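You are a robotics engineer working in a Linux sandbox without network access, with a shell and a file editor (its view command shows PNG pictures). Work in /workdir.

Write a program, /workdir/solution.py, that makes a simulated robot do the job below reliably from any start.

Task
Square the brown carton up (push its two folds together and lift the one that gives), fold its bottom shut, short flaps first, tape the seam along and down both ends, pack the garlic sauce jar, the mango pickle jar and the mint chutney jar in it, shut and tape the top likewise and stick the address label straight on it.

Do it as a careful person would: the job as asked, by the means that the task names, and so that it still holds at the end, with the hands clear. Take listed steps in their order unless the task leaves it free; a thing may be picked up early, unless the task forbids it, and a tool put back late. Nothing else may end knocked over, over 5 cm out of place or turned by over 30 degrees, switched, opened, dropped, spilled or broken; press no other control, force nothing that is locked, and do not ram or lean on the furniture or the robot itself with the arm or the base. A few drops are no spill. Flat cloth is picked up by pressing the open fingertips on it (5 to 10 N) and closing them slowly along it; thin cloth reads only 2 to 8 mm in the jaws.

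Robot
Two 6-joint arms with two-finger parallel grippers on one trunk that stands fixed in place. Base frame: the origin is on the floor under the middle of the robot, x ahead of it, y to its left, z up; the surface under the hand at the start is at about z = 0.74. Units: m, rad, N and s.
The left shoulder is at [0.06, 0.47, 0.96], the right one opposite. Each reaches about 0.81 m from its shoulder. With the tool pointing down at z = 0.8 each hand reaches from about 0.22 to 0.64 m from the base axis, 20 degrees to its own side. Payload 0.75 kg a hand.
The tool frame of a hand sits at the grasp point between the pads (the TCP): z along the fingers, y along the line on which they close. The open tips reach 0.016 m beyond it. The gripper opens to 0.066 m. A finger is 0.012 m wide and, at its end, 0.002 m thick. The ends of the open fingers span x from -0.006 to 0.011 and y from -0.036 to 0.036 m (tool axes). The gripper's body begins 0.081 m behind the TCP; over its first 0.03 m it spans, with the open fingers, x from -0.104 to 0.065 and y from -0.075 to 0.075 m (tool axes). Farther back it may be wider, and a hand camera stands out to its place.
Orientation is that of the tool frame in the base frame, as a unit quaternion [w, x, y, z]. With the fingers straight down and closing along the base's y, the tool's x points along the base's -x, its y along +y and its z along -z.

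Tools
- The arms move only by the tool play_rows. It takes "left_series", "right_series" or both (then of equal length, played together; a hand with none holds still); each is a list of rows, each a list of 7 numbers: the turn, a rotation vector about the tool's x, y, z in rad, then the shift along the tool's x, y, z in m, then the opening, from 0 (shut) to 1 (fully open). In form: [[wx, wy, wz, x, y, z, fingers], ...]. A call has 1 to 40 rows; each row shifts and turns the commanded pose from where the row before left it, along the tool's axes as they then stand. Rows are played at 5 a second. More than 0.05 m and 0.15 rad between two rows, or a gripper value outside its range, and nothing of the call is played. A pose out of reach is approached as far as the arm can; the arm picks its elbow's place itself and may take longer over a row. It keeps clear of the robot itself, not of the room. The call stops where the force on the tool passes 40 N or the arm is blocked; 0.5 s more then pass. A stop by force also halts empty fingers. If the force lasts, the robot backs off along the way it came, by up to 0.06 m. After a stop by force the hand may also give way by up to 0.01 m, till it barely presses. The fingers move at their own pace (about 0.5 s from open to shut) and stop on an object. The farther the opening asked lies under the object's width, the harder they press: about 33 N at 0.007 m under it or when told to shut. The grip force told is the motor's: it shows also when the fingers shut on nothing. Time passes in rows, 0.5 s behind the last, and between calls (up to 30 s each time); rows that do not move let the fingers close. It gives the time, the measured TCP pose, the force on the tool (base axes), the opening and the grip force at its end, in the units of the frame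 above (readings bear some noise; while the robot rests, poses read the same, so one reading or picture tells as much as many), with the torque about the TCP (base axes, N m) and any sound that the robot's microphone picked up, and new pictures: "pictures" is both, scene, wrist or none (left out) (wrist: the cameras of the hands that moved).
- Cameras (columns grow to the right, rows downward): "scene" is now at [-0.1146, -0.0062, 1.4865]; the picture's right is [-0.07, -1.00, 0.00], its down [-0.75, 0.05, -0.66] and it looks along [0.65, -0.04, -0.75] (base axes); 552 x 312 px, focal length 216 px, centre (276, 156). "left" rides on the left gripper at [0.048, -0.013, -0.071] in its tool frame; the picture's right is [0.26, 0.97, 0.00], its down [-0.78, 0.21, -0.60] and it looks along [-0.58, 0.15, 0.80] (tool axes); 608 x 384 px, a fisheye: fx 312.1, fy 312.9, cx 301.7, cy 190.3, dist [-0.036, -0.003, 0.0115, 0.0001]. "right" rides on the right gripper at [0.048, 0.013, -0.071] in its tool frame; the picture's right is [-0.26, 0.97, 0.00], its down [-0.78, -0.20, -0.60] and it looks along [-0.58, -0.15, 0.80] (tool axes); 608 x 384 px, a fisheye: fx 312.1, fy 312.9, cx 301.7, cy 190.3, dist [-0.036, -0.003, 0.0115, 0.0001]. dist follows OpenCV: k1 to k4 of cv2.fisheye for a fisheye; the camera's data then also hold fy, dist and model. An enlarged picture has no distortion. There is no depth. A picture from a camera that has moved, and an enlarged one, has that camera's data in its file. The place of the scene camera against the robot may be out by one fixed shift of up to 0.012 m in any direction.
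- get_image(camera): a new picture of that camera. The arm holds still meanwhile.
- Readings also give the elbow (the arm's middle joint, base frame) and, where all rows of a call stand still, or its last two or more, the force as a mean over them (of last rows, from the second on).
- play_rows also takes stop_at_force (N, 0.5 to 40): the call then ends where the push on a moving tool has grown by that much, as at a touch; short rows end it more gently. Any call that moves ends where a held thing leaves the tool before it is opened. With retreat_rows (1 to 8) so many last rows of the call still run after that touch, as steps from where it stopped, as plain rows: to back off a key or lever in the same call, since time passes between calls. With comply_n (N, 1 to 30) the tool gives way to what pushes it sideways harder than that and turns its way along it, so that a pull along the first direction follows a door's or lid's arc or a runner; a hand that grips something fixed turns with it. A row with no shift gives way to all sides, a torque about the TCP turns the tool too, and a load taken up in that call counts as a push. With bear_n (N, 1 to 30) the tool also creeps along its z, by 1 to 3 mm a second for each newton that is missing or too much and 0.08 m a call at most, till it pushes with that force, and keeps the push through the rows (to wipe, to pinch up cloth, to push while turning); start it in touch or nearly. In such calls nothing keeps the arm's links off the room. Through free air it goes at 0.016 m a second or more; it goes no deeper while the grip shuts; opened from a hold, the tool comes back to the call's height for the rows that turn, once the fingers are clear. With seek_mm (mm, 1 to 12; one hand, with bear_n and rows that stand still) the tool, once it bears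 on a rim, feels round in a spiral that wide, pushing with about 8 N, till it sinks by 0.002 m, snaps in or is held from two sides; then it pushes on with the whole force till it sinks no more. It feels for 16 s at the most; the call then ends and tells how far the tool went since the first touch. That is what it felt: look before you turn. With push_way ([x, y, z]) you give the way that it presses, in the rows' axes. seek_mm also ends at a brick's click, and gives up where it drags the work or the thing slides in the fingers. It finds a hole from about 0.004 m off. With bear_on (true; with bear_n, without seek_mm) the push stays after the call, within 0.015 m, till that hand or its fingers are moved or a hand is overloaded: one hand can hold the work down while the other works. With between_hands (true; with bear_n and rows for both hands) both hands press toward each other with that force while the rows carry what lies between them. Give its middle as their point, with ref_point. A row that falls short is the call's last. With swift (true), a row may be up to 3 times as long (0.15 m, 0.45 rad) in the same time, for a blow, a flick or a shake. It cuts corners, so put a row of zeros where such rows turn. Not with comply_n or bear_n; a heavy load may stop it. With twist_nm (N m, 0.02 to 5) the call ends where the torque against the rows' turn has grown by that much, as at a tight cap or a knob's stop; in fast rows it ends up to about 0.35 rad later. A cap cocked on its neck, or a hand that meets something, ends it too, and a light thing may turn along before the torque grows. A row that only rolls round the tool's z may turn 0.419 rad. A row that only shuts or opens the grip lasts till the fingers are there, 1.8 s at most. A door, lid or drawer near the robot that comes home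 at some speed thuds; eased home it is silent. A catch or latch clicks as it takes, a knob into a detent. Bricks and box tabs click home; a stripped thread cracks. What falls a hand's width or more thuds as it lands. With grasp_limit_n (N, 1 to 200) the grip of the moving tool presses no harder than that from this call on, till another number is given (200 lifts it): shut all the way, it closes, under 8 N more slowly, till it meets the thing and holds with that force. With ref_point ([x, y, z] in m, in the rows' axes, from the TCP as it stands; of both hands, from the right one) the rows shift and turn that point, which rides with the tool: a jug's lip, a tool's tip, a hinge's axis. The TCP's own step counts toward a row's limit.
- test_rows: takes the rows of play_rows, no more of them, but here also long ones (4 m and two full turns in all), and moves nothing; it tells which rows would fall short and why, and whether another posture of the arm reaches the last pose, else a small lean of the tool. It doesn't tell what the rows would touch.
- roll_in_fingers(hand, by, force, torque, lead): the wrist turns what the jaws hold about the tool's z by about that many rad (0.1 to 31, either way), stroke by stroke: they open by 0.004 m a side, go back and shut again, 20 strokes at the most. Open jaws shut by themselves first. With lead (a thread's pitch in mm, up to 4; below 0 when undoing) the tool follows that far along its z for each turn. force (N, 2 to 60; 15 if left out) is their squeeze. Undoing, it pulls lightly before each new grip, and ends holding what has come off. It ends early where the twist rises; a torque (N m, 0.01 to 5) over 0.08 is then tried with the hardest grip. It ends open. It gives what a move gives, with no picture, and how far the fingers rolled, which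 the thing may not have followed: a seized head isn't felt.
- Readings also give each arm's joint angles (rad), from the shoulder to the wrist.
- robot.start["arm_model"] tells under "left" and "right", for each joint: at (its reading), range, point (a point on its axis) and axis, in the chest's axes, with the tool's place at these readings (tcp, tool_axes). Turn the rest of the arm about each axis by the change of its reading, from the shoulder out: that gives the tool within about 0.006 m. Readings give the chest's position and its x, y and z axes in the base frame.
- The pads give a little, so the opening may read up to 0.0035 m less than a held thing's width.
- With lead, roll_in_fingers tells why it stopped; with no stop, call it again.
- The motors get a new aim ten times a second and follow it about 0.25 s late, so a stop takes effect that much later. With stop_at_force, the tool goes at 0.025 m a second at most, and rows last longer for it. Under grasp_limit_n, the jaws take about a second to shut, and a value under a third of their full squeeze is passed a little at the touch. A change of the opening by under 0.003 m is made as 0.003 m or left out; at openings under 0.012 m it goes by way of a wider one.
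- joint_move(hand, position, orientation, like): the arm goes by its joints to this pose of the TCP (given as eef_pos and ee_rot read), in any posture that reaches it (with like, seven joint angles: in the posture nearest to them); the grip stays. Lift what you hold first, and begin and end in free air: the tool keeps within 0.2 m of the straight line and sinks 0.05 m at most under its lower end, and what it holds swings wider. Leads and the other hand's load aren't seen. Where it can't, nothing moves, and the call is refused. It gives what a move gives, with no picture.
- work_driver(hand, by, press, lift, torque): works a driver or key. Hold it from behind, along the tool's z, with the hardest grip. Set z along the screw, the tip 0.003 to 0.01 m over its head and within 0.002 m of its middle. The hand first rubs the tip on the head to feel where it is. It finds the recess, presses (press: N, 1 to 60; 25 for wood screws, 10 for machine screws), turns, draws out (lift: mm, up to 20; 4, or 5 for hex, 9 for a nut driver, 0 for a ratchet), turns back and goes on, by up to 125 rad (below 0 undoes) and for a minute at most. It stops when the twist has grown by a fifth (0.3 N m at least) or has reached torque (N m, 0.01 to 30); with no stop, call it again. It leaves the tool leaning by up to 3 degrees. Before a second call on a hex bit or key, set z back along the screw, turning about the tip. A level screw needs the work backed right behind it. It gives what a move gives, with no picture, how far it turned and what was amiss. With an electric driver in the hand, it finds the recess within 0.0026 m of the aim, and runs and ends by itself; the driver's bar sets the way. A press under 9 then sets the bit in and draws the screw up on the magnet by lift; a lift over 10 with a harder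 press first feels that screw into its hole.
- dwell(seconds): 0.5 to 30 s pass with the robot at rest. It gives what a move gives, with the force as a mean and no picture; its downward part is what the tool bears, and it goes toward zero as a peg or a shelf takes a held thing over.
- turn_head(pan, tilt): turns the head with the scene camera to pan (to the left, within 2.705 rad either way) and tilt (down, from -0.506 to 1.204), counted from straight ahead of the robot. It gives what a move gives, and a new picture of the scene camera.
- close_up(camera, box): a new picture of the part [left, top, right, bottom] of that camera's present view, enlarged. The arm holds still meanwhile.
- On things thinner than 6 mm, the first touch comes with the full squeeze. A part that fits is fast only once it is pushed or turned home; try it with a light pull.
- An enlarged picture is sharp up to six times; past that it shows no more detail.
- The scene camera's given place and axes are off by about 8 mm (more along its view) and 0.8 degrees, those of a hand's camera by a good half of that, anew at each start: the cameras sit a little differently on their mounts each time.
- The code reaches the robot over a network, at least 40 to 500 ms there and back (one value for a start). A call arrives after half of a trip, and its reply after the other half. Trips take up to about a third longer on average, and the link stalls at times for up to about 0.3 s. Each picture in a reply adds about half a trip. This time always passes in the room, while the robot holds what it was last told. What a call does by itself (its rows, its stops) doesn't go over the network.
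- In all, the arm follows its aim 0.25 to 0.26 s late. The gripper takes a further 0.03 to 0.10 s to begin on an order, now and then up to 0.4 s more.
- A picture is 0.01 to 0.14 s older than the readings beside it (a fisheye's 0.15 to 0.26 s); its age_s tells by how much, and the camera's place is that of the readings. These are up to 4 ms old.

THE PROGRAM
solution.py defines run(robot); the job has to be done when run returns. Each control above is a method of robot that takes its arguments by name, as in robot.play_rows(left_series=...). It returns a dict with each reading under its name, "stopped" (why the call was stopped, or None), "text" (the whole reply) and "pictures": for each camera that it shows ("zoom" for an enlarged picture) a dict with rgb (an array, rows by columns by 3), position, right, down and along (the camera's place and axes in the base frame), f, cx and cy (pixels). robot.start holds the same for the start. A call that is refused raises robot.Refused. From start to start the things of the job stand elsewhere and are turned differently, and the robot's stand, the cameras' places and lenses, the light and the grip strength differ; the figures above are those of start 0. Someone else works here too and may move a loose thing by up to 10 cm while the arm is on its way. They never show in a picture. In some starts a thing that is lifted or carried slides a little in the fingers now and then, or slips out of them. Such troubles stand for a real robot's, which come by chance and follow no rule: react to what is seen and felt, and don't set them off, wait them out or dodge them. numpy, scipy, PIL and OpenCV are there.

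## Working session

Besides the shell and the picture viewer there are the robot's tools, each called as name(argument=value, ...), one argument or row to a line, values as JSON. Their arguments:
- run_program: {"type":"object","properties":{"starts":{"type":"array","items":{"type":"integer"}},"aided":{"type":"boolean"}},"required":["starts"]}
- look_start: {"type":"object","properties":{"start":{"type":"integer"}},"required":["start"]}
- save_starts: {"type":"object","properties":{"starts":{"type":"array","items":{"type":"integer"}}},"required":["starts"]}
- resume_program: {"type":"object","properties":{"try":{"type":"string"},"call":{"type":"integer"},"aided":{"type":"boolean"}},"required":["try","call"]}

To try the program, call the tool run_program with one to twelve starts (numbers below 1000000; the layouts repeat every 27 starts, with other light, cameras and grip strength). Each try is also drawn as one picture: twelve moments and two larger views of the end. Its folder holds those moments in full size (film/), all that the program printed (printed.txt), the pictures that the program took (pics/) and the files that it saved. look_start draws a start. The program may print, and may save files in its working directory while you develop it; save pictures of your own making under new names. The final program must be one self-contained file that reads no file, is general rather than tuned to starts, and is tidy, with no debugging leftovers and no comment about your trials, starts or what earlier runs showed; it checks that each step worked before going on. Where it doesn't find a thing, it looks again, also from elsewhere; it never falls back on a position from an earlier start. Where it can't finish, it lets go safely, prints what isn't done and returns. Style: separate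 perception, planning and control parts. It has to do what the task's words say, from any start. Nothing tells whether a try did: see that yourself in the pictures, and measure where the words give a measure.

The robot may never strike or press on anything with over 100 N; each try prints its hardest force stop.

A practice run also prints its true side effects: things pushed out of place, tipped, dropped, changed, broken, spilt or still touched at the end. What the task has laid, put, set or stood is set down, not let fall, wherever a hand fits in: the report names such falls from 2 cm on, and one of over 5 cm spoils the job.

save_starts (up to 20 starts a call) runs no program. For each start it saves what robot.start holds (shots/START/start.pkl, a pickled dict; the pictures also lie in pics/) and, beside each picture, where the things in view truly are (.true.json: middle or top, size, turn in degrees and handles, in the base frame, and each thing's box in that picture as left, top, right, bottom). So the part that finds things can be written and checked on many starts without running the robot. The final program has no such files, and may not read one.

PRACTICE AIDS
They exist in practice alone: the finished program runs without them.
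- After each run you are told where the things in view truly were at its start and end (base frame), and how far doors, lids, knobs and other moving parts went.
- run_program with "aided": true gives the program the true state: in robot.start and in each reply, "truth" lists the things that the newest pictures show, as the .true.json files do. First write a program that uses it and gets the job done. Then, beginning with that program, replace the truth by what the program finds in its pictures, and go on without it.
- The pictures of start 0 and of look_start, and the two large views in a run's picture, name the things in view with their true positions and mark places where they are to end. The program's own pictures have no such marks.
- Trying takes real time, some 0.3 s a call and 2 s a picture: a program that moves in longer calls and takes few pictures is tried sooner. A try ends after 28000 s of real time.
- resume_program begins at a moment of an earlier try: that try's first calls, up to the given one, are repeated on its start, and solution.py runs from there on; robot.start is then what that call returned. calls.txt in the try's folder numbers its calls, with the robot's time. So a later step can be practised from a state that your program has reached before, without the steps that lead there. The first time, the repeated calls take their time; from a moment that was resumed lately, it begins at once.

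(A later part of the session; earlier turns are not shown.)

```bash
cd /workdir; cat cfg.json; wc -l src/*.py wrap.py dry.py rp.py; cat wrap.py
```

```text
{"hook":"/workdir/tmp/h_hook.py","troubles":4,"limit":1250}
   210 src/a_geometry.py
   243 src/b_control.py
   133 src/c_space.py
   725 src/d_plan.py
   469 src/e_see.py
   215 src/f_table.py
   618 src/g_job.py
   160 wrap.py
    62 dry.py
    63 rp.py
  2898 total
"""Development wrapper round build/sol.py: logs, saves states (st/CALL.pkl), resumes (cfg.json), records replies for replay."""
import sys,json,pickle,time,os,traceback,functools
sys.path.insert(0,os.environ.get('SOL','/workdir/build'))
import sol
from sol import *
np.set_printoptions(precision=4,suppress=True,linewidth=190)
class G:robot=None;job=None;step=0;depth=0;out=None;save=True
def log(*a):
    r=G.robot;line='%4d %5.0f '%(r.n,r.t)+'  '*G.depth+' '.join(map(str,a))
    if G.out is None:G.out=open('log.txt','a')
    G.out.write(line+'\n');G.out.flush()
class Proxy:
    def __init__(s,robot,n=0):
        s.r=robot;s.start=robot.start;s.Refused=robot.Refused;s.n=n;s.t=0;s.truth={};s.now=[];s.note(robot.start);s.rec=None
        if G.save:s.rec=open('replies.pkl','wb');s.record('start',{},robot.start)
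    def record(s,name,kw,r):
        if s.rec:pickle.dump((s.n,name,kw,r if isinstance(r,str) else {**r,'pictures':{k:{a:b for a,b in v.items() if a!='rgb'} for k,v in (r.get('pictures') or {}).items()}}),s.rec);s.rec.flush()
    def note(s,r):
        s.t=r.get('time_s',s.t)
        if r.get('truth'):s.now=r['truth'];s.truth.update({t['name']:t for t in s.now})
    def __getattr__(s,name):
        def call(**kw):
            if s.t>getattr(G,'limit',1e9):raise Stop
            s.n+=1
            try:r=getattr(s.r,name)(**kw)
            except s.Refused as e:log('REFUSED',name,str(e)[:200]);s.record(name,kw,str(e));raise
            s.note(r);s.record(name,kw,r)
            if r.get('stopped'):log('STOPPED',r['stopped'][:200])
            h=[x for x in re.findall(r'heard: (.*)',r.get('text','')) if x!='rip']
            if h:log('heard',*h)
            return r
        return call
class Pk(pickle.Pickler):
    def persistent_id(s,o):
        if isinstance(o,Proxy):return 'robot'
        if isinstance(o,np.ndarray) and o.size>50000:return ('a',o.shape)
class Un(pickle.Unpickler):
    def persistent_load(s,p):return G.robot if p=='robot' else np.zeros(p[1],np.uint8)
def save():
    if G.save:
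        os.makedirs('st',exist_ok=True)
        with open('st/%d.pkl'%G.robot.n,'wb') as f:Pk(f).dump((G.job,G.step,G.robot.n,G.robot.truth))
def true_carton(truth):
    L={t['name'][13:]:t for t in truth if t['name'].startswith('brown carton') and 'inside' not in t['name']}
    sq=[t['now'] if n!='back wall' else 180-t['now'] for n,t in L.items() if n in('left wall','right wall','back wall')]
    if not sq:return None
    th=np.radians(sq[0]);e=np.array([np.cos(th),-np.sin(th),0])*0.07
    mid={'':np.array([0,0.0018,0])-e,'front':np.array([0,0.0018,0])-e,'back':e-[0,0.0018,0],'left':np.array([-0.1068,0,0]),'right':np.array([0.1068,0,0])}
    M=[];P=[]
    for n,t in L.items():
        w=n.split()
        if not w or w[1]=='wall':M.append(mid[w[0] if w else '']);P.append(t['centre'])
        else:M.append(mid[w[0]]+Z*0.0505*(1 if w[1]=='top' else -1));P.append(t['pivot'])
    M=np.array(M);P=np.array(P);U,S,V=np.linalg.svd((P-P.mean(0)).T@(M-M.mean(0)));R=U@np.diag([1,1,np.linalg.det(U@V)])@V
    return pose(P.mean(0)-R@M.mean(0),R),sq[0],{''.join(w[0] for w in n.split()[:2]):round(t['now']) for n,t in L.items() if 'flap' in n and abs(t['now'])>1}
def mm(v):return '('+' '.join('%.0f'%(x*1e3) for x in v)+')'
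def desc(c):return '%s y%.1f sq%.0f %s up%s lo%s'%(mm(c.middle()),c.yaw(),c.square,'stands' if c.stands() else 'lies',[int(round(a)) for a in c.upper],[int(round(a)) for a in c.lower])
def truth_line():
    t=true_carton(G.robot.now)
    return '' if t is None else '| TRUE %s y%.1f z%s sq%.0f %s'%(mm(t[0][:3,3]),yaw_of(t[0][:3,0]),t[0][:3,2].round(2),t[1],' '.join('%s%d'%kv for kv in sorted(t[2].items())))
def thing(name):
    t=[t for t in G.robot.now if t['name']==name]
    return '| TRUE %s y%.1f tilt%g'%(mm(t[0]['centre']),t[0]['yaw'],t[0]['tilt']) if t else ''
def short(a):
    if isinstance(a,Way):return '%s:%s:%.2f'%(a.hand[0],re.sub(r'np\.\w+|\s','',str(a.note))[:40] if not isinstance(a.note,(np.ndarray,Tube)) else '',a.merit)
    if isinstance(a,Carton):return desc(a)
    if isinstance(a,Station):return [k for k,v in vars(sol).items() if v is a][0]
    if isinstance(a,np.ndarray):return mm(a[:3,3]) if a.shape==(4,4) else mm(a) if a.shape==(3,) else '.'
    if isinstance(a,(list,tuple)):return '['+' '.join(short(x) for x in a[:4])+']'
    if isinstance(a,(float,np.floating)):return '%.4g'%a
    return str(a) if isinstance(a,(str,int,bool,np.bool_,type(None))) else '.'
def watch(cls,name,after=None,enter=False,saves=False):
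    if not hasattr(cls,name):return
    f=getattr(cls,name)
    @functools.wraps(f)
    def g(s,*a,**k):
        if enter:log('>',name,*map(short,a));G.depth+=1
        t0=time.process_time()
        try:r=f(s,*a,**k)
        finally:G.depth-=enter
        dt=time.process_time()-t0
        if after:
            x=after(s,r,*a,**k)
            if x is not None:log(name,x,'[%.0fs]'%dt if dt>3 else '')
        if saves:save()
        return r
    setattr(cls,name,g)
for n in 'bring carry fold_shorts hook_longs fold_longs take_jar stand_jar take_gun lay_gun peel_label recover give_up start move_gun_aside withdraw'.split():watch(Job,n,enter=True)
watch(Table,'find_carton',lambda s,r,*a,**k:desc(s.carton)+' '+truth_line(),saves=True)
watch(Table,'carton_is_still',lambda s,r:None if r else 'NO '+truth_line())
watch(Table,'find_jar',lambda s,r,name,hand=None:'%s %s %s moved %.1f %s'%(name,hand,mm(s.jars[name]),r*1e3,thing(name)))
watch(Table,'find_gun',lambda s,r,hand=None:'%s %s y%.1f moved %.1f %s'%(hand,mm(s.gun[:3,3]),yaw_of(s.gun[:3,0]),r*1e3,thing('red tape gun')))
watch(Table,'find_label',lambda s,r,hand=None:'%s %s y%.1f moved %.1f %s'%(hand,mm(s.label[:3,3]),yaw_of(s.label[:3,0]),r*1e3,thing('address label')))
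watch(Table,'confirm_packed',lambda s,r,name,foot,hand:'%s %s %s'%(name,mm(foot),thing(name)))
watch(Table,'confirm_label',lambda s,r,place:'%s y%.1f %s'%(mm(place[:3,3]),yaw_of(place[:3,0]),thing('address label')))
watch(Station,'place',lambda s,r,*a:short(r))
watch(Calibration,'add',lambda s,r,name,*a:None if r else name+' not found')
watch(Job,'look_round',lambda s,r:'zero L%s R%s looks %d'%(*(np.degrees(s.arms.arm[h].zero).round(1) for h in HANDS),len(s.eyes.calibration.looks)))
watch(Job,'touch_folds',lambda s,r,tube,sq:'slack %s right z %.1f miss %.1f'%(mm(tube.slack),(s.arms.spot('right',tube.TIPS['right'])[2]-TABLE)*1e3,s.arms.miss('right')[2]*1e3))
watch(Job,'lift_fold',lambda s,r,*a:'%s below %.4f'%(r,s.below_fold))
watch(Job,'gun_grip',lambda s,r:'%s beta %.1f gap %.4f'%(mm(r[:3,3]),np.degrees(np.arctan2(r[0,2],-r[2,2])),s.arms.gap('right')))
watch(Job,'roll_tape',lambda s,r,lid,a,b=None:'%s..%s missing %s'%(a,b,[i for i in Lid.CELLS if a<=i<(b or 99) and i not in s.taped]))
watch(Arms,'grasp',lambda s,r,hand,name,*a,**k:'%s %s gap %.4f miss %s'%(hand,name,s.gap(hand),mm(s.miss(hand))))
watch(Arms,'settle',lambda s,r,hand,*a,**k:None if r or (np.linalg.norm(s.miss(hand))<0.003 and 'along' not in k) else '%s FAILED miss %s'%(hand,mm(s.miss(hand))))
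watch(Arms,'insist',lambda s,r,*a,**k:{h:round(v,3) for h,v in r.items()})
class Stop(BaseException):pass
_attempt=Job.attempt
def attempt(s,name,step,*a,**k):
    i=G.order=getattr(G,'order',-1)+1
    if i<G.step:return True
    if i>=G.until:raise Stop
    G.step=i;log('==',name);save();ok=_attempt(s,name,step,*a,**k);G.times.append('%d:%.0f'%(i,G.robot.t));return ok
Job.attempt=attempt
def _print(*a):
    log('PRINT',*a);print('[%d]'%G.robot.n,*[str(x)[:110] for x in a]);G.most=getattr(G,'most',99)-1
    if G.most<0:raise Stop
sol.print=_print
def run(robot,cfg=None):
    cfg=cfg or json.load(open('/workdir/cfg.json'));G.until=cfg.get('until',99);G.times=[];G.robot=Proxy(robot);print(time.strftime('%H:%M:%S'),end=' ')
    p=robot.start.get('pictures',{}).get('zoom')
    G.most=cfg.get('troubles',5);G.limit=cfg.get('limit',1500)
    if robot.start.get('time_s',0)>0:
        for c in cfg['resumes']:
            d,n=c['at'];d='/workdir/runs/'+d
            with open(d+'/replies.pkl','rb') as f:
                while True:
                    rec=pickle.load(f)
                    if rec[0]==n:break
            if abs(float([l for l in open(d+'/calls.txt') if l.split()[0]==str(n)][0].split()[1])-robot.start['time_s'])<0.06 and (p is None or np.allclose(np.r_[rec[3]['pictures']['zoom']['along'],rec[3]['pictures']['zoom']['f']],np.r_[p['along'],p['f']])):cfg={**c,'resume':'%s/st/%d.pkl'%(d,n)};G.until=cfg.get('until',99);break
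        else:raise SystemError('no state')
    if cfg.get('hook'):exec(open(cfg['hook']).read(),globals())
    try:
        if cfg.get('resume'):
            G.job,G.step,G.robot.n,G.robot.truth=Un(open(cfg['resume'],'rb')).load();G.step=cfg.get('step',G.step)
            if cfg.get('first'):exec(cfg['first'],{**globals(),'job':G.job})
        else:G.job=Job(G.robot)
        G.job.run()
    except Stop:
        log('stop')
        if G.order==G.until:G.step=G.until;save()
    except Exception:log('CRASH',traceback.format_exc());print('CRASH',traceback.format_exc()[-400:])
    print('steps',*G.times,'cpu %.0f'%time.process_time(),time.strftime('%H:%M:%S'))

def step_log(cls,name,line):
    """log a line after each call of an Arms method"""
    watch(cls,name,lambda s,r,*a,**k:line(s))
def lidline(arms):
    Ti=np.linalg.inv(Lid(G.job.table.carton).T);G.robot.now=arms.reading.get('truth',[])
    return ' '.join('%s e%s F%s g%.0f'%(h[0],mm(Ti[:3,:3]@arms.miss(h)),np.round(arms.reading[h+'_wrist_force']).astype(int),arms.gap(h)*1e3) for h in HANDS)+re.sub(r'z\[.*?\]','',truth_line())
def true_gun(truth,near):
    """The gun's true pose, from its truth record and a pose near it."""
    t=[t for t in truth if t['name']=='red tape gun']
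    if not t:return None
    t=t[0];box=CORNERS*np.array(t['size'])/2
    from scipy.optimize import least_squares
    def at(x):return pose(x[:3],near[:3,:3]@rot_exp(x[3:]))
    def res(x):
        T=at(x);z=apply(T,box)[:,2]
        return np.r_[(x[:3]-t['centre'])/3e-4,(apply(T,[-0.0935,-0.0172,0])-t['handles'][0])/3e-4,(np.array([z.min(),z.max()])-t['foot_top_z'])/3e-4,(np.degrees(np.arccos(T[2,2]))-t['tilt'])/.3,((yaw_of(T[:3,0])-t['yaw']+180)%360-180)*np.hypot(*T[:2,0])/.3]
    s=least_squares(res,np.r_[t['centre'],0,0,0]);return at(s.x)
```

```bash
cd /workdir; cat src/g_job.py
```

```text
from b_control import *
from f_table import *

# ======================================================================
# Control: moving about the table
# ======================================================================

class Worker:
    """Moves the hands about the table without touching what is known to be on it."""

    def __init__(self, robot):
        self.arms = Arms(robot)
        self.eyes = Eyes(robot, self.arms)
        self.table = Table(self.eyes)

    def balls(self, hand, q=None, opening=0.0):
        arm = self.arms.arm[hand]
        return arm_balls(hand, arm.aim if q is None else q, max(opening, self.arms.gap(hand) / JAW), arm.load)

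    def routes(self, goals, grips):
        """Free routes to these joint angles for one arm after the other, in the order given."""
        blocks = self.table.all_blocks() + [TABLE_TOP]
        where, routes = {h: self.arms.arm[h].aim for h in HANDS}, {}
        for h, goal in goals:
            other = self.balls(OTHER[h], where[OTHER[h]], grips[OTHER[h]])

            def gap(q):
                balls = self.balls(h, q, grips[h])
                return min(room_gap(balls, blocks), own_gap(h, balls), ball_gap(balls, other))

            routes[h], where[h] = find_route(where[h], goal, gap), goal
        return routes

    def go(self, left=None, right=None, grips=None):
        """Bring the arms to these joint angles by free ways, together where that is safe. Fingers that hold something stay shut."""
        goals = [(h, q) for h, q in zip(HANDS, (left, right)) if q is not None]
        grips = {h: arm.opening if arm.holds else (grips or {}).get(h, arm.opening) for h, arm in self.arms.arm.items()}
        try:
            routes = self.routes(goals, grips)
        except Trouble:
            routes = self.routes(goals[::-1], grips)
        swept = [np.vstack([self.balls(h, q, grips[h]) for a, b in zip([self.arms.arm[h].aim] + r, r) for q in between(a, b, 0.2)])
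                 for h, r in routes.items()]
        for turn in [routes] if len(routes) == 2 and ball_gap(*swept) > 0.02 else [{h: r} for h, r in routes.items()]:
            self.arms.swing(**turn, grips=grips)

    def away(self, hand):
        return np.abs(self.arms.arm[hand].aim - postures(hand, HOME[hand])[0]).max() > 0.1

    def home(self, *hands):
        self.go(**{h: postures(h, HOME[h])[0] for h in hands or HANDS if self.away(h)})

    def start(self, *ways):
        """Bring the hands to where these ways begin."""
        self.go(**{way.hand: way.path[0] for way in ways}, grips={way.hand: way.grips[0] for way in ways})
        for way in ways:
            self.arms.settle(way.hand, within=0.002, tries=3)

    def lead(self, ways, first, last=None, speed=0.06):
        """Lead the hands through a stretch of their ways."""
        self.arms.trace(**{way.hand: way.poses[first:last] for way in ways}, speed=speed, grips={way.hand: way.grips[first:last] for way in ways})

    def press(self, hand, T, force):
        """Touch down at a pose and bear on it."""
        self.arms.trace(**{hand: [T] + self.arms.bearing(hand, [T], -force * Z)}, speed=0.045)

    def approach(self, plan, find, hover):
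        """Bring a hand along its way to a thing, up to the pose hover(way). It looks again as it goes, since things get moved."""
        way = plan()
        for _ in range(4):
            self.start(way)
            hand, moved = way.hand, find(way.hand)
            way = plan()
            if moved < 0.02 and np.abs(way.path[0] - self.arms.arm[hand].aim).max() < 0.2:
                self.arms.move(**{hand: hover(way)}, speed=0.12)
                self.arms.settle(hand)
                if find(hand) < 0.007:
                    return way
                self.arms.move(**{hand: way.poses[0]}, speed=0.12)
                way = plan()
        raise Trouble("a thing does not stay where it is seen")

    def meet_carton(self, plan):
        """Bring the hands to the start of the ways that a plan gives. If the carton is moved meanwhile, plan again."""
        table = self.table
        for _ in range(3):
            before, ways = table.carton, plan()
            self.start(*ways)
            if table.carton_is_still():
                return ways
            self.home()
            table.find_carton()
            if alike(before.K, table.carton.K):
                self.start(*ways)
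                return ways
        raise Trouble("the carton does not stay where it is seen")

    def withdraw(self, *hands):
        """Draw hands back and up from wherever they are, together."""
        arms, ways = self.arms, {}
        arms.rest(*hands)
        for hand in hands:
            if arms.arm[hand].holds == "carton":
                arms.release(hand, 0.45)
            T = arms.aim(hand)
            for back, up in ((0.02, 0.1), (0.05, 0.08), (0.0, 0.06), (0.03, 0.02)):
                poses = [shifted(T, -back * T[:3, 2] + rise * Z) for rise in (0.005, up)]
                if hand not in ways and all(within_limits(inverse(hand, U, arms.arm[hand].aim), 0.01) for U in poses):
                    ways[hand] = poses
        if ways:
            arms.trace(**ways, speed=0.08)


class Roller:
    """Leads the tape gun's roller over the carton. It feels where the card truly is, and hears the tape come off the roll."""

    def __init__(self, arms, lid, grip):
        self.arms, self.lid, self.grip = arms, lid, grip
        self.spot, self.felt = apply(np.linalg.inv(grip), ROLLER), np.zeros(3)

    def lead(self, keys, speed=0.05):
        self.arms.trace(right=[shifted(T, self.felt) for T in self.lid.stroke(self.grip, keys)[0]], speed=speed)

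    def roll(self, key, times=1.0):
        """Go to one key of the way and push there so many times as hard as it says. Gives how often tape was heard to stick."""
        arms, ((T,), (push,)) = self.arms, self.lid.stroke(self.grip, [key])
        arms.heard = []
        for _ in range(3):
            goal = shifted(T, self.felt)
            arms.trace(right=arms.bearing("right", [goal], push * times, self.spot), speed=0.04)
            off = arms.spot("right", self.spot) - apply(goal, self.spot)
            deeper = off @ unit(push) if push.any() else 0.0
            if arms.gap("right") > 0.0235 or np.linalg.norm(self.felt) > 0.035 or np.linalg.norm(off) > 0.02 + abs(deeper):
                raise Trouble("the gun's roller does not run as it should")
            if abs(deeper) < 0.0025:
                break
            self.felt += unit(push) * np.clip(deeper, -0.006, 0.012)
        return arms.heard.count("rip")

    def lay_wall(self, keys):
        """Roll along a wall; once more and harder if not all three lengths of tape stick. Gives how many have."""
        rips = sum(self.roll(key) for key in keys)
        if rips < 3:
            rips += sum(self.roll(key, 1.3) for key in keys[-2::-1] + keys[1:])
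        return rips

    def lay_top(self, keys):
        """Roll along the seam, a length of tape at a time, and push harder where none sticks."""
        for key in keys:
            if not self.roll(key):
                self.roll(key, 1.4)


# ======================================================================
# Control: the job
# ======================================================================

class Job(Worker):
    """The steps of the job. Each goes by what is seen, so it can be taken again after trouble."""

    def __init__(self, robot):
        super().__init__(robot)
        self.gun_place = self.gun_grip = self.jar_slant = self.label_flip = None
        self.below_fold = 0.001

    def steps(self):
        return [("looking the table over", self.look_round), ("squaring the carton up", self.square_up),
                ("folding the bottom shut", self.fold), ("taping the bottom", self.tape),
                ("turning the carton over", self.turn_over), ("packing the jars", self.pack),
                ("folding the top shut", self.fold), ("taping the top", lambda: self.tape(last=True)),
                ("sticking the label on", self.stick_label)]

    def run(self):
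        steps = self.steps()
        for i, (name, step) in enumerate(steps):
            if not self.attempt(name, step):
                self.give_up()
                return print("Not done: " + ", ".join(name for name, _ in steps[i:]))
        print("The carton is packed, taped and labelled.")

    def attempt(self, name, step, tries=5):
        for turn in range(tries):
            try:
                if turn:
                    self.recover()
                step()
                return True
            except (Trouble, self.arms.robot.Refused) as trouble:
                print(f"Trouble in {name}: {trouble}")
        return False

    def let_go(self):
        """Get clear, and put down what the hands hold where it came from."""
        if any(map(self.away, HANDS)):
            self.withdraw(*filter(self.away, HANDS))
        for hand, name in zip(HANDS, self.arms.held()):
            if name in self.table.jars:
                self.home(OTHER[hand])
                self.stand_jar(hand, self.table.jars[name], self.jar_slant)
            elif name == "tape gun":
                self.lay_gun(self.table.gun)
        self.home()

    def recover(self):
        self.let_go()
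        if self.table.carton is not None:
            self.table.find_all()

    def give_up(self):
        try:
            self.let_go()
            if self.gun_place is not None and apart(self.table.gun, self.gun_place)[0] > 0.03:
                self.take_gun()
                self.lay_gun(self.gun_place)
                self.home()
        except (Trouble, self.arms.robot.Refused) as trouble:
            print(f"Trouble in letting go: {trouble}")

    # ---- looking round

    def look_round(self):
        """Find the things, and from views of the flat carton learn where the cameras and hands truly are."""
        arms, eyes, table = self.arms, self.eyes, self.table
        self.home()
        eyes.open()
        table.survey()
        calibration = eyes.calibration
        calibration.seen_carton = table.carton
        calibration.add("scene", None, table.view_of_carton())
        for hand in HANDS:
            arms.set_zero(hand, np.zeros(6))
            for q in plan_views(hand, calibration.mount(hand), table.carton.middle(), table.all_blocks(), self.balls(OTHER[hand])):
                self.go(**{hand: q})
                arms.dwell(0.5)
                calibration.add(hand, eyes.joints(hand), eyes.look(hand))
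            self.home(hand)
        calibration.drop_strays()
        table.survey()
        if not alike(table.carton.K, calibration.carton().K, 0.4) or min(sum(look[0] == h for look in calibration.looks) for h in HANDS) < 5:
            raise Trouble("the views of the carton do not agree")
        for hand in HANDS:
            arms.set_zero(hand, calibration.zero(hand))
        self.gun_place = table.gun

    # ---- moving the carton

    def bring(self, station):
        """See that the carton is where a kind of work can be done on it."""
        table, least = self.table, 0.75 * station.enough
        for _ in range(4):
            if station.merit(table.carton, table.blocks(), table.edge) > least:
                return
            goal, merit = station.place(table.carton, table.blocks(), table.edge)
            if merit < 0.6 * station.enough and self.move_gun_aside():
                continue
            if merit <= 0:
                raise Trouble("there is no place for the carton where the hands can work on it")
            self.carry(goal)
            least = min(0.05, merit / 2)
        raise Trouble("the carton does not come to its place")

    def carry(self, goal):
        """Bring the carton to a goal: flat, under the fingertips; else by a flap."""
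        arms, table = self.arms, self.table
        ways = self.meet_carton(lambda: plan_move(table.carton, goal, table.blocks()))
        if table.carton.flat():
            arms.move(*(shifted(way.poses[1], 0.01 * Z) for way in ways), speed=0.08)
            arms.trace(*(arms.bearing(way.hand, way.poses[1:2], -7.0 * Z) for way in ways), speed=0.045)
            table.expect(goal, table.carton)
            arms.trace(*(arms.bearing(way.hand, way.poses[2:-1], -7.0 * Z) for way in ways), speed=0.06)
        else:
            way, hand = ways[0], ways[0].hand
            arms.move(**{hand: way.poses[1]}, speed=0.08)
            arms.grasp(hand, "carton", 0.0012, 0.006)
            table.expect(goal.upright(), table.carton)
            arms.trace(**{hand: [shifted(T, 0.004 * Z) for T in way.poses[1:-1]]}, speed=0.12)
            arms.move(**{hand: way.poses[-2]}, speed=0.05)
            arms.release(hand, way.grips[0])
        arms.move(**{way.hand: way.poses[-1] for way in ways}, speed=0.1)
        self.home()
        table.find_carton()

    def turn_over(self):
        """Lay the carton on its side between both hands, then stand it on its shut end."""
        arms, table = self.arms, self.table
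        if table.carton.stands() and min(table.carton.lower) < 45:
            goal = plan_turning(table.carton, table.blocks(), table.edge)
            ways = self.meet_carton(lambda: plan_roll(table.carton.path_to(goal, -90), table.blocks()))
            pushes = np.array([c.K[:3, 0] * 10.0 * (gap == 0) for c, gap in squeeze_steps(table.carton.path_to(goal, -90))])
            table.expect(goal, table.carton)
            arms.trace(*(arms.bearing(way.hand, way.poses, side * pushes)[1:] for way, side in zip(ways, (1, -1))), speed=0.07)
            self.home()
            table.find_carton()
            if table.carton.stands():
                raise Trouble("the carton has not turned")
        self.bring(PACKING)

    # ---- squaring up

    def square_up(self):
        table = self.table
        for _ in range(6):
            if table.carton.square > 76:
                return
            if table.carton.flat():
                self.bring(SQUARING)
            tube = self.meet_carton(lambda: plan_squaring(table.carton, table.blocks()))[0].note
            square = table.carton.square
            table.expect(*tube.outcomes(table.carton))
            self.touch_folds(tube, square)
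            reached = self.lift_fold(tube) if square < 25 else (square, 0.0)
            if reached:
                self.bend(tube, reached)
            else:
                self.withdraw(*HANDS)
            self.home()
            table.find_carton(0.06)
        raise Trouble("the carton does not stay square")

    def touch_folds(self, tube, square):
        """Feel for the table beside both folds. Then hold the right fingertip just under its fold and slide the carton against it."""
        arms = self.arms
        arms.move(*tube.beside(0.02))
        for depth in (0.005, 0.009, 0.013):
            arms.move(*tube.beside(-depth), speed=0.04)
            if min(arms.miss(h)[2] for h in HANDS) > 0.0025:
                break
        left, right = (arms.spot(h, tube.TIPS[h])[2] - TABLE for h in HANDS)
        fold = HINGE_LONG * X + tube.right_fold(square) + (right - (self.below_fold if square < 25 else 0.008)) * Z
        arms.move(tube.left([-0.012, 0, left - 0.002]), tube.right([HINGE_LONG + HINGE_SHORT + 0.012, 0, fold[2] + 0.012]), speed=0.1)
        arms.move(right=tube.right(fold + 0.01 * X), speed=0.03)
        arms.settle("right", along=Z, within=0.0008, tries=8)
        arms.rest("right")
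        arms.move(left=tube.left([0.017, 0, left - 0.002]), speed=0.03)
        arms.rest("left")
        tube.align(*(arms.spot(h, tube.TIPS[h]) for h in HANDS), square)

    def lift_fold(self, tube):
        """Push the folds together and lift the right one till the carton gives. Gives the angle and the squeeze that it took, or None.

        A fingertip that is too high slips over the fold, and one that is too low lifts the carton as a stiff plate."""
        arms = self.arms

        def span():
            return np.linalg.norm(np.subtract(*(arms.spot(h, tube.TIPS[h]) for h in HANDS)))

        flat = span()
        for square, squeeze in tube.LIFT:
            arms.move(right=tube.hands(square, 0, squeeze)[1], speed=0.03)
            if flat - span() > tube.span(FLAT) - tube.span(square) + 0.013:
                self.below_fold = min(self.below_fold + 0.001, 0.004)
                return None
            if square > 18 and flat - span() > 0.007:
                return square, squeeze
        self.below_fold = max(self.below_fold - 0.0012, -0.002)
        arms.move(right=tube.hands(3, 0, 0.0)[1], speed=0.05)
        return None

    def bend(self, tube, reached):
        """Bend the walls well past square, since they spring back, and ease them off."""
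        arms, last = self.arms, np.array([reached[0], 0, reached[1], 0, 0])
        for key in [key for key in tube.BEND if key[0] > reached[0] + 5] + list(tube.EASE):
            arms.follow(*zip(*(tube.hands(*k) for k in np.linspace(last, key, 6)[1:])))
            last = key
            if key == tube.BEND[-1]:
                arms.dwell(2)
        for hands, speed in zip(tube.leave(), (0.04, 0.15)):
            arms.move(*hands, speed=speed)

    # ---- folding

    def fold(self):
        """Fold the upper flaps, the short ones first. The long ones are left ajar over them."""
        table = self.table
        for _ in range(7):
            upper = table.carton.upper if table.carton.stands() else OPEN
            shorts, longs = (upper[LEFT], upper[RIGHT]), (upper[FAR], upper[NEAR])
            if min(longs) > 35 and min(shorts) > 55:
                return
            if min(shorts) < 30:
                self.bring(FOLDING)
                self.fold_shorts()
            elif min(shorts) < 55 or min(longs) < 7 or max(longs) < 25:
                self.bring(FOLDING)
                self.hook_longs()
            else:
                self.fold_longs()
            self.home()
            table.find_carton()
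        raise Trouble("the flaps do not stay down")

    def fold_shorts(self):
        table = self.table
        ways = self.meet_carton(lambda: plan_shorts(table.carton, table.blocks()))
        table.expect(table.carton.but(upper=(0, 55, 0, 55)), table.carton)
        self.lead(ways, 1)

    def hook_longs(self):
        """Hold the short flaps down and start the long ones over them, from both ends at once."""
        arms, table = self.arms, self.table
        ways = self.meet_carton(lambda: plan_hooks(table.carton, table.blocks()))
        table.expect(table.carton.but(upper=(34, 85, 34, 85)), table.carton)
        self.lead(ways, 1, 2)
        arms.trace(*(arms.bearing(way.hand, way.poses[2:-1], way.note[2:-1]) for way in ways), speed=0.04, grips={way.hand: way.grips[2:-1] for way in ways})
        self.lead(ways, -1, speed=0.1)

    def fold_longs(self):
        table = self.table
        if merit_of(lambda: plan_longs(table.carton, table.blocks())) < 0.05:
            self.bring(FOLDING)
        ways = self.meet_carton(lambda: plan_longs(table.carton, table.blocks()))
        table.expect(table.carton.but(upper=AJAR), table.carton)
        self.lead(ways, 1, 4, 0.05)
        if max(np.linalg.norm(self.arms.miss(h)) for h in HANDS) > 0.018:
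            self.arms.trace(*(way.poses[2::-1] for way in ways), speed=0.05)
            self.home()
            table.find_carton()
            self.bring(FOLDING)
            return self.hook_longs()
        self.lead(ways, 4, -1, 0.05)
        self.lead(ways, -1)

    # ---- jars

    def take_jar(self, hand, name, slant):
        arms, table = self.arms, self.table

        def plan():
            return best_way(plan_jar(hand, table.jars[name], slant, table.all_blocks(but=table.jars), table.jar_posts(but=[name])), "the " + name)

        way = self.approach(plan, lambda hand: table.find_jar(name, hand), lambda way: shifted(way.poses[1], 0.035 * Z))
        arms.move(**{hand: way.poses[1]}, speed=0.06)
        arms.grasp(hand, name, 0.034, 0.045, held_balls(jar_grip(slant), JAR_BALLS))
        self.jar_slant = slant
        arms.move(**{hand: way.poses[0]}, speed=0.1)

    def set_jar(self, way):
        arms, hand = self.arms, way.hand
        self.go(**{hand: way.path[0]})
        arms.trace(**{hand: way.poses[1:-1] + [shifted(way.poses[-1], 0.05 * Z)]}, speed=0.12)
        arms.settle(hand)
        arms.move(**{hand: shifted(way.poses[-1], -0.002 * Z)}, speed=0.04)
        arms.release(hand, way.grips[0])
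        arms.trace(**{hand: way.poses[::-1]}, speed=0.12)

    def stand_jar(self, hand, foot, slant):
        table, name = self.table, self.arms.arm[hand].holds
        self.set_jar(best_way(plan_jar(hand, foot, slant, table.all_blocks(but=table.jars), table.jar_posts()), "stand a jar down"))
        table.jars[name] = foot

    def pack(self):
        """Put the jars in with the right hand. Those that are too far for it, the left hand stands nearer first."""
        table = self.table
        while table.jars:
            self.bring(PACKING)
            name = min(table.jars, key=lambda n: np.linalg.norm(table.jars[n] - SHOULDER["right"]))
            slant = plan_packing(table.carton, table.blocks(), len(table.packed))[0].note[0]
            others = table.all_blocks(but=table.jars)
            if merit_of(lambda: plan_jar("right", table.jars[name], slant, others, table.jar_posts(but=[name]))[:1]) < 0.35:
                relay = plan_relay(table.spots(), slant, table.all_blocks(but=[name, "board"]))
                self.take_jar("left", name, 20)
                self.stand_jar("left", relay, 20)
                self.home()
            self.take_jar("right", name, slant)
            way, = self.meet_carton(lambda: plan_packing(table.carton, table.blocks(), len(table.packed), slant))
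            self.set_jar(way)
            table.confirm_packed(name, way.note[1], "right")
            self.home()
            table.find_carton()

    # ---- taping

    def find_gun(self, hand):
        """Find the gun again. If someone has moved it, the place that it belongs in has moved with it."""
        old, moved = self.table.gun, self.table.find_gun(hand)
        if moved > 0.02:
            self.gun_place = pose(self.gun_place[:3, 3] + self.table.gun[:3, 3] - old[:3, 3], self.table.gun[:3, :3] @ old[:3, :3].T @ self.gun_place[:3, :3])
        return moved

    def take_gun(self):
        arms, table = self.arms, self.table
        way = self.approach(lambda: plan_gun(table.gun, GUN_GRIP, table.all_blocks(but=["tape gun"])), self.find_gun, lambda way: way.poses[1])
        arms.move(right=way.poses[2], speed=0.05)
        arms.grasp("right", "tape gun", 0.019, 0.025, held_balls(GUN_GRIP, GUN_BALLS))
        felt = np.linalg.inv(table.gun) @ arms.pose("right")
        self.gun_grip = pose([felt[0, 3], GUN_GRIP[1, 3], felt[2, 3]], GUN_GRIP[:3, :3])
        arms.arm["right"].burden = (GUN_WEIGHT, apply(np.linalg.inv(self.gun_grip), [0.02, 0, 0]))
        arms.trace(right=way.poses[1::-1], speed=0.1)

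    def lay_gun(self, place):
        arms, table = self.arms, self.table
        way = plan_gun(place, self.gun_grip, table.all_blocks())
        self.go(right=way.path[0])
        arms.move(right=way.poses[1], speed=0.1)
        arms.move(right=way.poses[2], speed=0.04)
        arms.arm["right"].burden = None
        arms.move(right=way.poses[2])
        arms.release("right", way.grips[0])
        table.gun = place
        arms.trace(right=way.poses[1::-1], speed=0.1)
        table.find_gun("right")

    def move_gun_aside(self):
        """Make room by laying the gun farther off for the time being. False if it is there already."""
        place = plan_gun_aside(self.gun_place, self.table.blocks(but=["tape gun"]))
        if self.table.gun[1, 3] < place[1, 3] + 0.025:
            return False
        self.take_gun()
        self.lay_gun(place)
        self.home()
        self.table.find_carton()
        return True

    def hold_lid(self, way):
        self.start(way)
        self.press("left", way.poses[1], 20.0)

    def leave_lid(self, way):
        self.arms.trace(left=way.poses[::-1], speed=0.06)
        self.home("left")

    def show_gun(self):
        """Hold the gun over the carton and see how it lies in the hand, since it droops when it is lifted. Gives the grip."""
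        table = self.table
        self.meet_carton(lambda: plan_taping(table.carton, self.gun_grip, table.blocks())[:1])
        return table.find_grip(self.gun_grip)

    def lay_strip(self):
        """Lay one strip from the right wall over the seam to the left wall. Gives how many lengths were heard to stick on each wall."""
        arms, table = self.arms, self.table
        grip = self.show_gun()
        _, holder, steadier = plan_taping(table.carton, grip, table.blocks())
        lid = Lid(table.carton)
        roller = Roller(arms, lid, grip)
        roller.lead(lid.COME[:1], 0.12)
        table.expect(table.carton.but(upper=SHUT), table.carton)
        self.hold_lid(holder)
        roller.lead(lid.COME[1:], 0.08)
        arms.settle("right", 0.01 * lid.T[:3, 0])
        right = roller.lay_wall(lid.UP)
        roller.lead(lid.ROUND)
        roller.lay_top(lid.TOP[:lid.TACKS])
        self.leave_lid(holder)
        roller.lay_top(lid.TOP[lid.TACKS:])
        self.hold_lid(steadier)
        roller.lead(lid.OVER)
        arms.settle("right", 0.008 * Z)
        left = roller.lay_wall(lid.DOWN)
        roller.lead(lid.LEAVE, 0.08)
        self.leave_lid(steadier)
        return right, left

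    def tape(self, last=False):
        """Tape the seam and down both ends. Where the strip has not stuck, another is laid over it."""
        table, walls = self.table, (0, 0)
        for needed in (3, 2, 2):
            self.bring(TAPING)
            self.take_gun()
            walls = np.maximum(walls, self.lay_strip())
            self.lay_gun(self.gun_place if last else table.gun)
            self.home()
            table.find_carton()
            top, left = table.find_tape()
            if top.all() and min(walls[0], max(walls[1], left.sum())) >= needed:
                break
        else:
            raise Trouble("the tape has not stuck all along")
        table.expect(table.carton.but(upper=SHUT))
        if last and not alike(table.gun, self.gun_place, 2.5):
            self.take_gun()
            self.lay_gun(self.gun_place)
            self.home()

    # ---- label

    def peel_label(self):
        arms, table = self.arms, self.table
        way = self.approach(lambda: plan_peel(table.label, table.all_blocks(but=["label"])), table.find_label, lambda way: way.poses[1])
        arms.move(left=way.poses[2], speed=0.04)
        arms.grasp("left", "label", 0.0, 0.002, np.array([[0, 0, z, 0.035] for z in (0.03, 0.07)]))
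        for T in way.poses[3:]:
            arms.move(left=T, speed=0.03)
        self.label_flip = way.note[1]

    def stick_label(self):
        """Lay the label on one long flap with the left hand, and press it on with the right."""
        arms, table = self.arms, self.table
        if arms.arm["left"].holds != "label":
            self.peel_label()
        presses = []

        def plan():
            lay, *presses[:] = plan_label(table.carton, self.label_flip, table.blocks())
            return [lay]

        lay, = self.meet_carton(plan)
        press = presses[0]
        arms.move(left=lay.poses[1])
        arms.settle("left")
        arms.arm["left"].hold(None)
        arms.trace(left=lay.poses[2:5], speed=0.04)
        self.start(press)
        self.press("right", press.poses[1], 8.0)
        arms.trace(right=press.poses[2:4], speed=0.05)
        self.press("right", press.poses[4], 8.0)
        arms.follow(left=[lay.poses[5]] * 3, grips={"left": lay.grips[5]})
        arms.move(left=lay.poses[6], speed=0.03)
        arms.move(left=lay.poses[7], speed=0.08)
        self.home("left")
        arms.trace(right=press.poses[5:7], speed=0.05)
        self.press("right", press.poses[7], 8.0)
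        arms.move(right=press.poses[8], speed=0.06)
        self.home()
        table.confirm_label(lay.note)


def run(robot):
    Job(robot).run()
```

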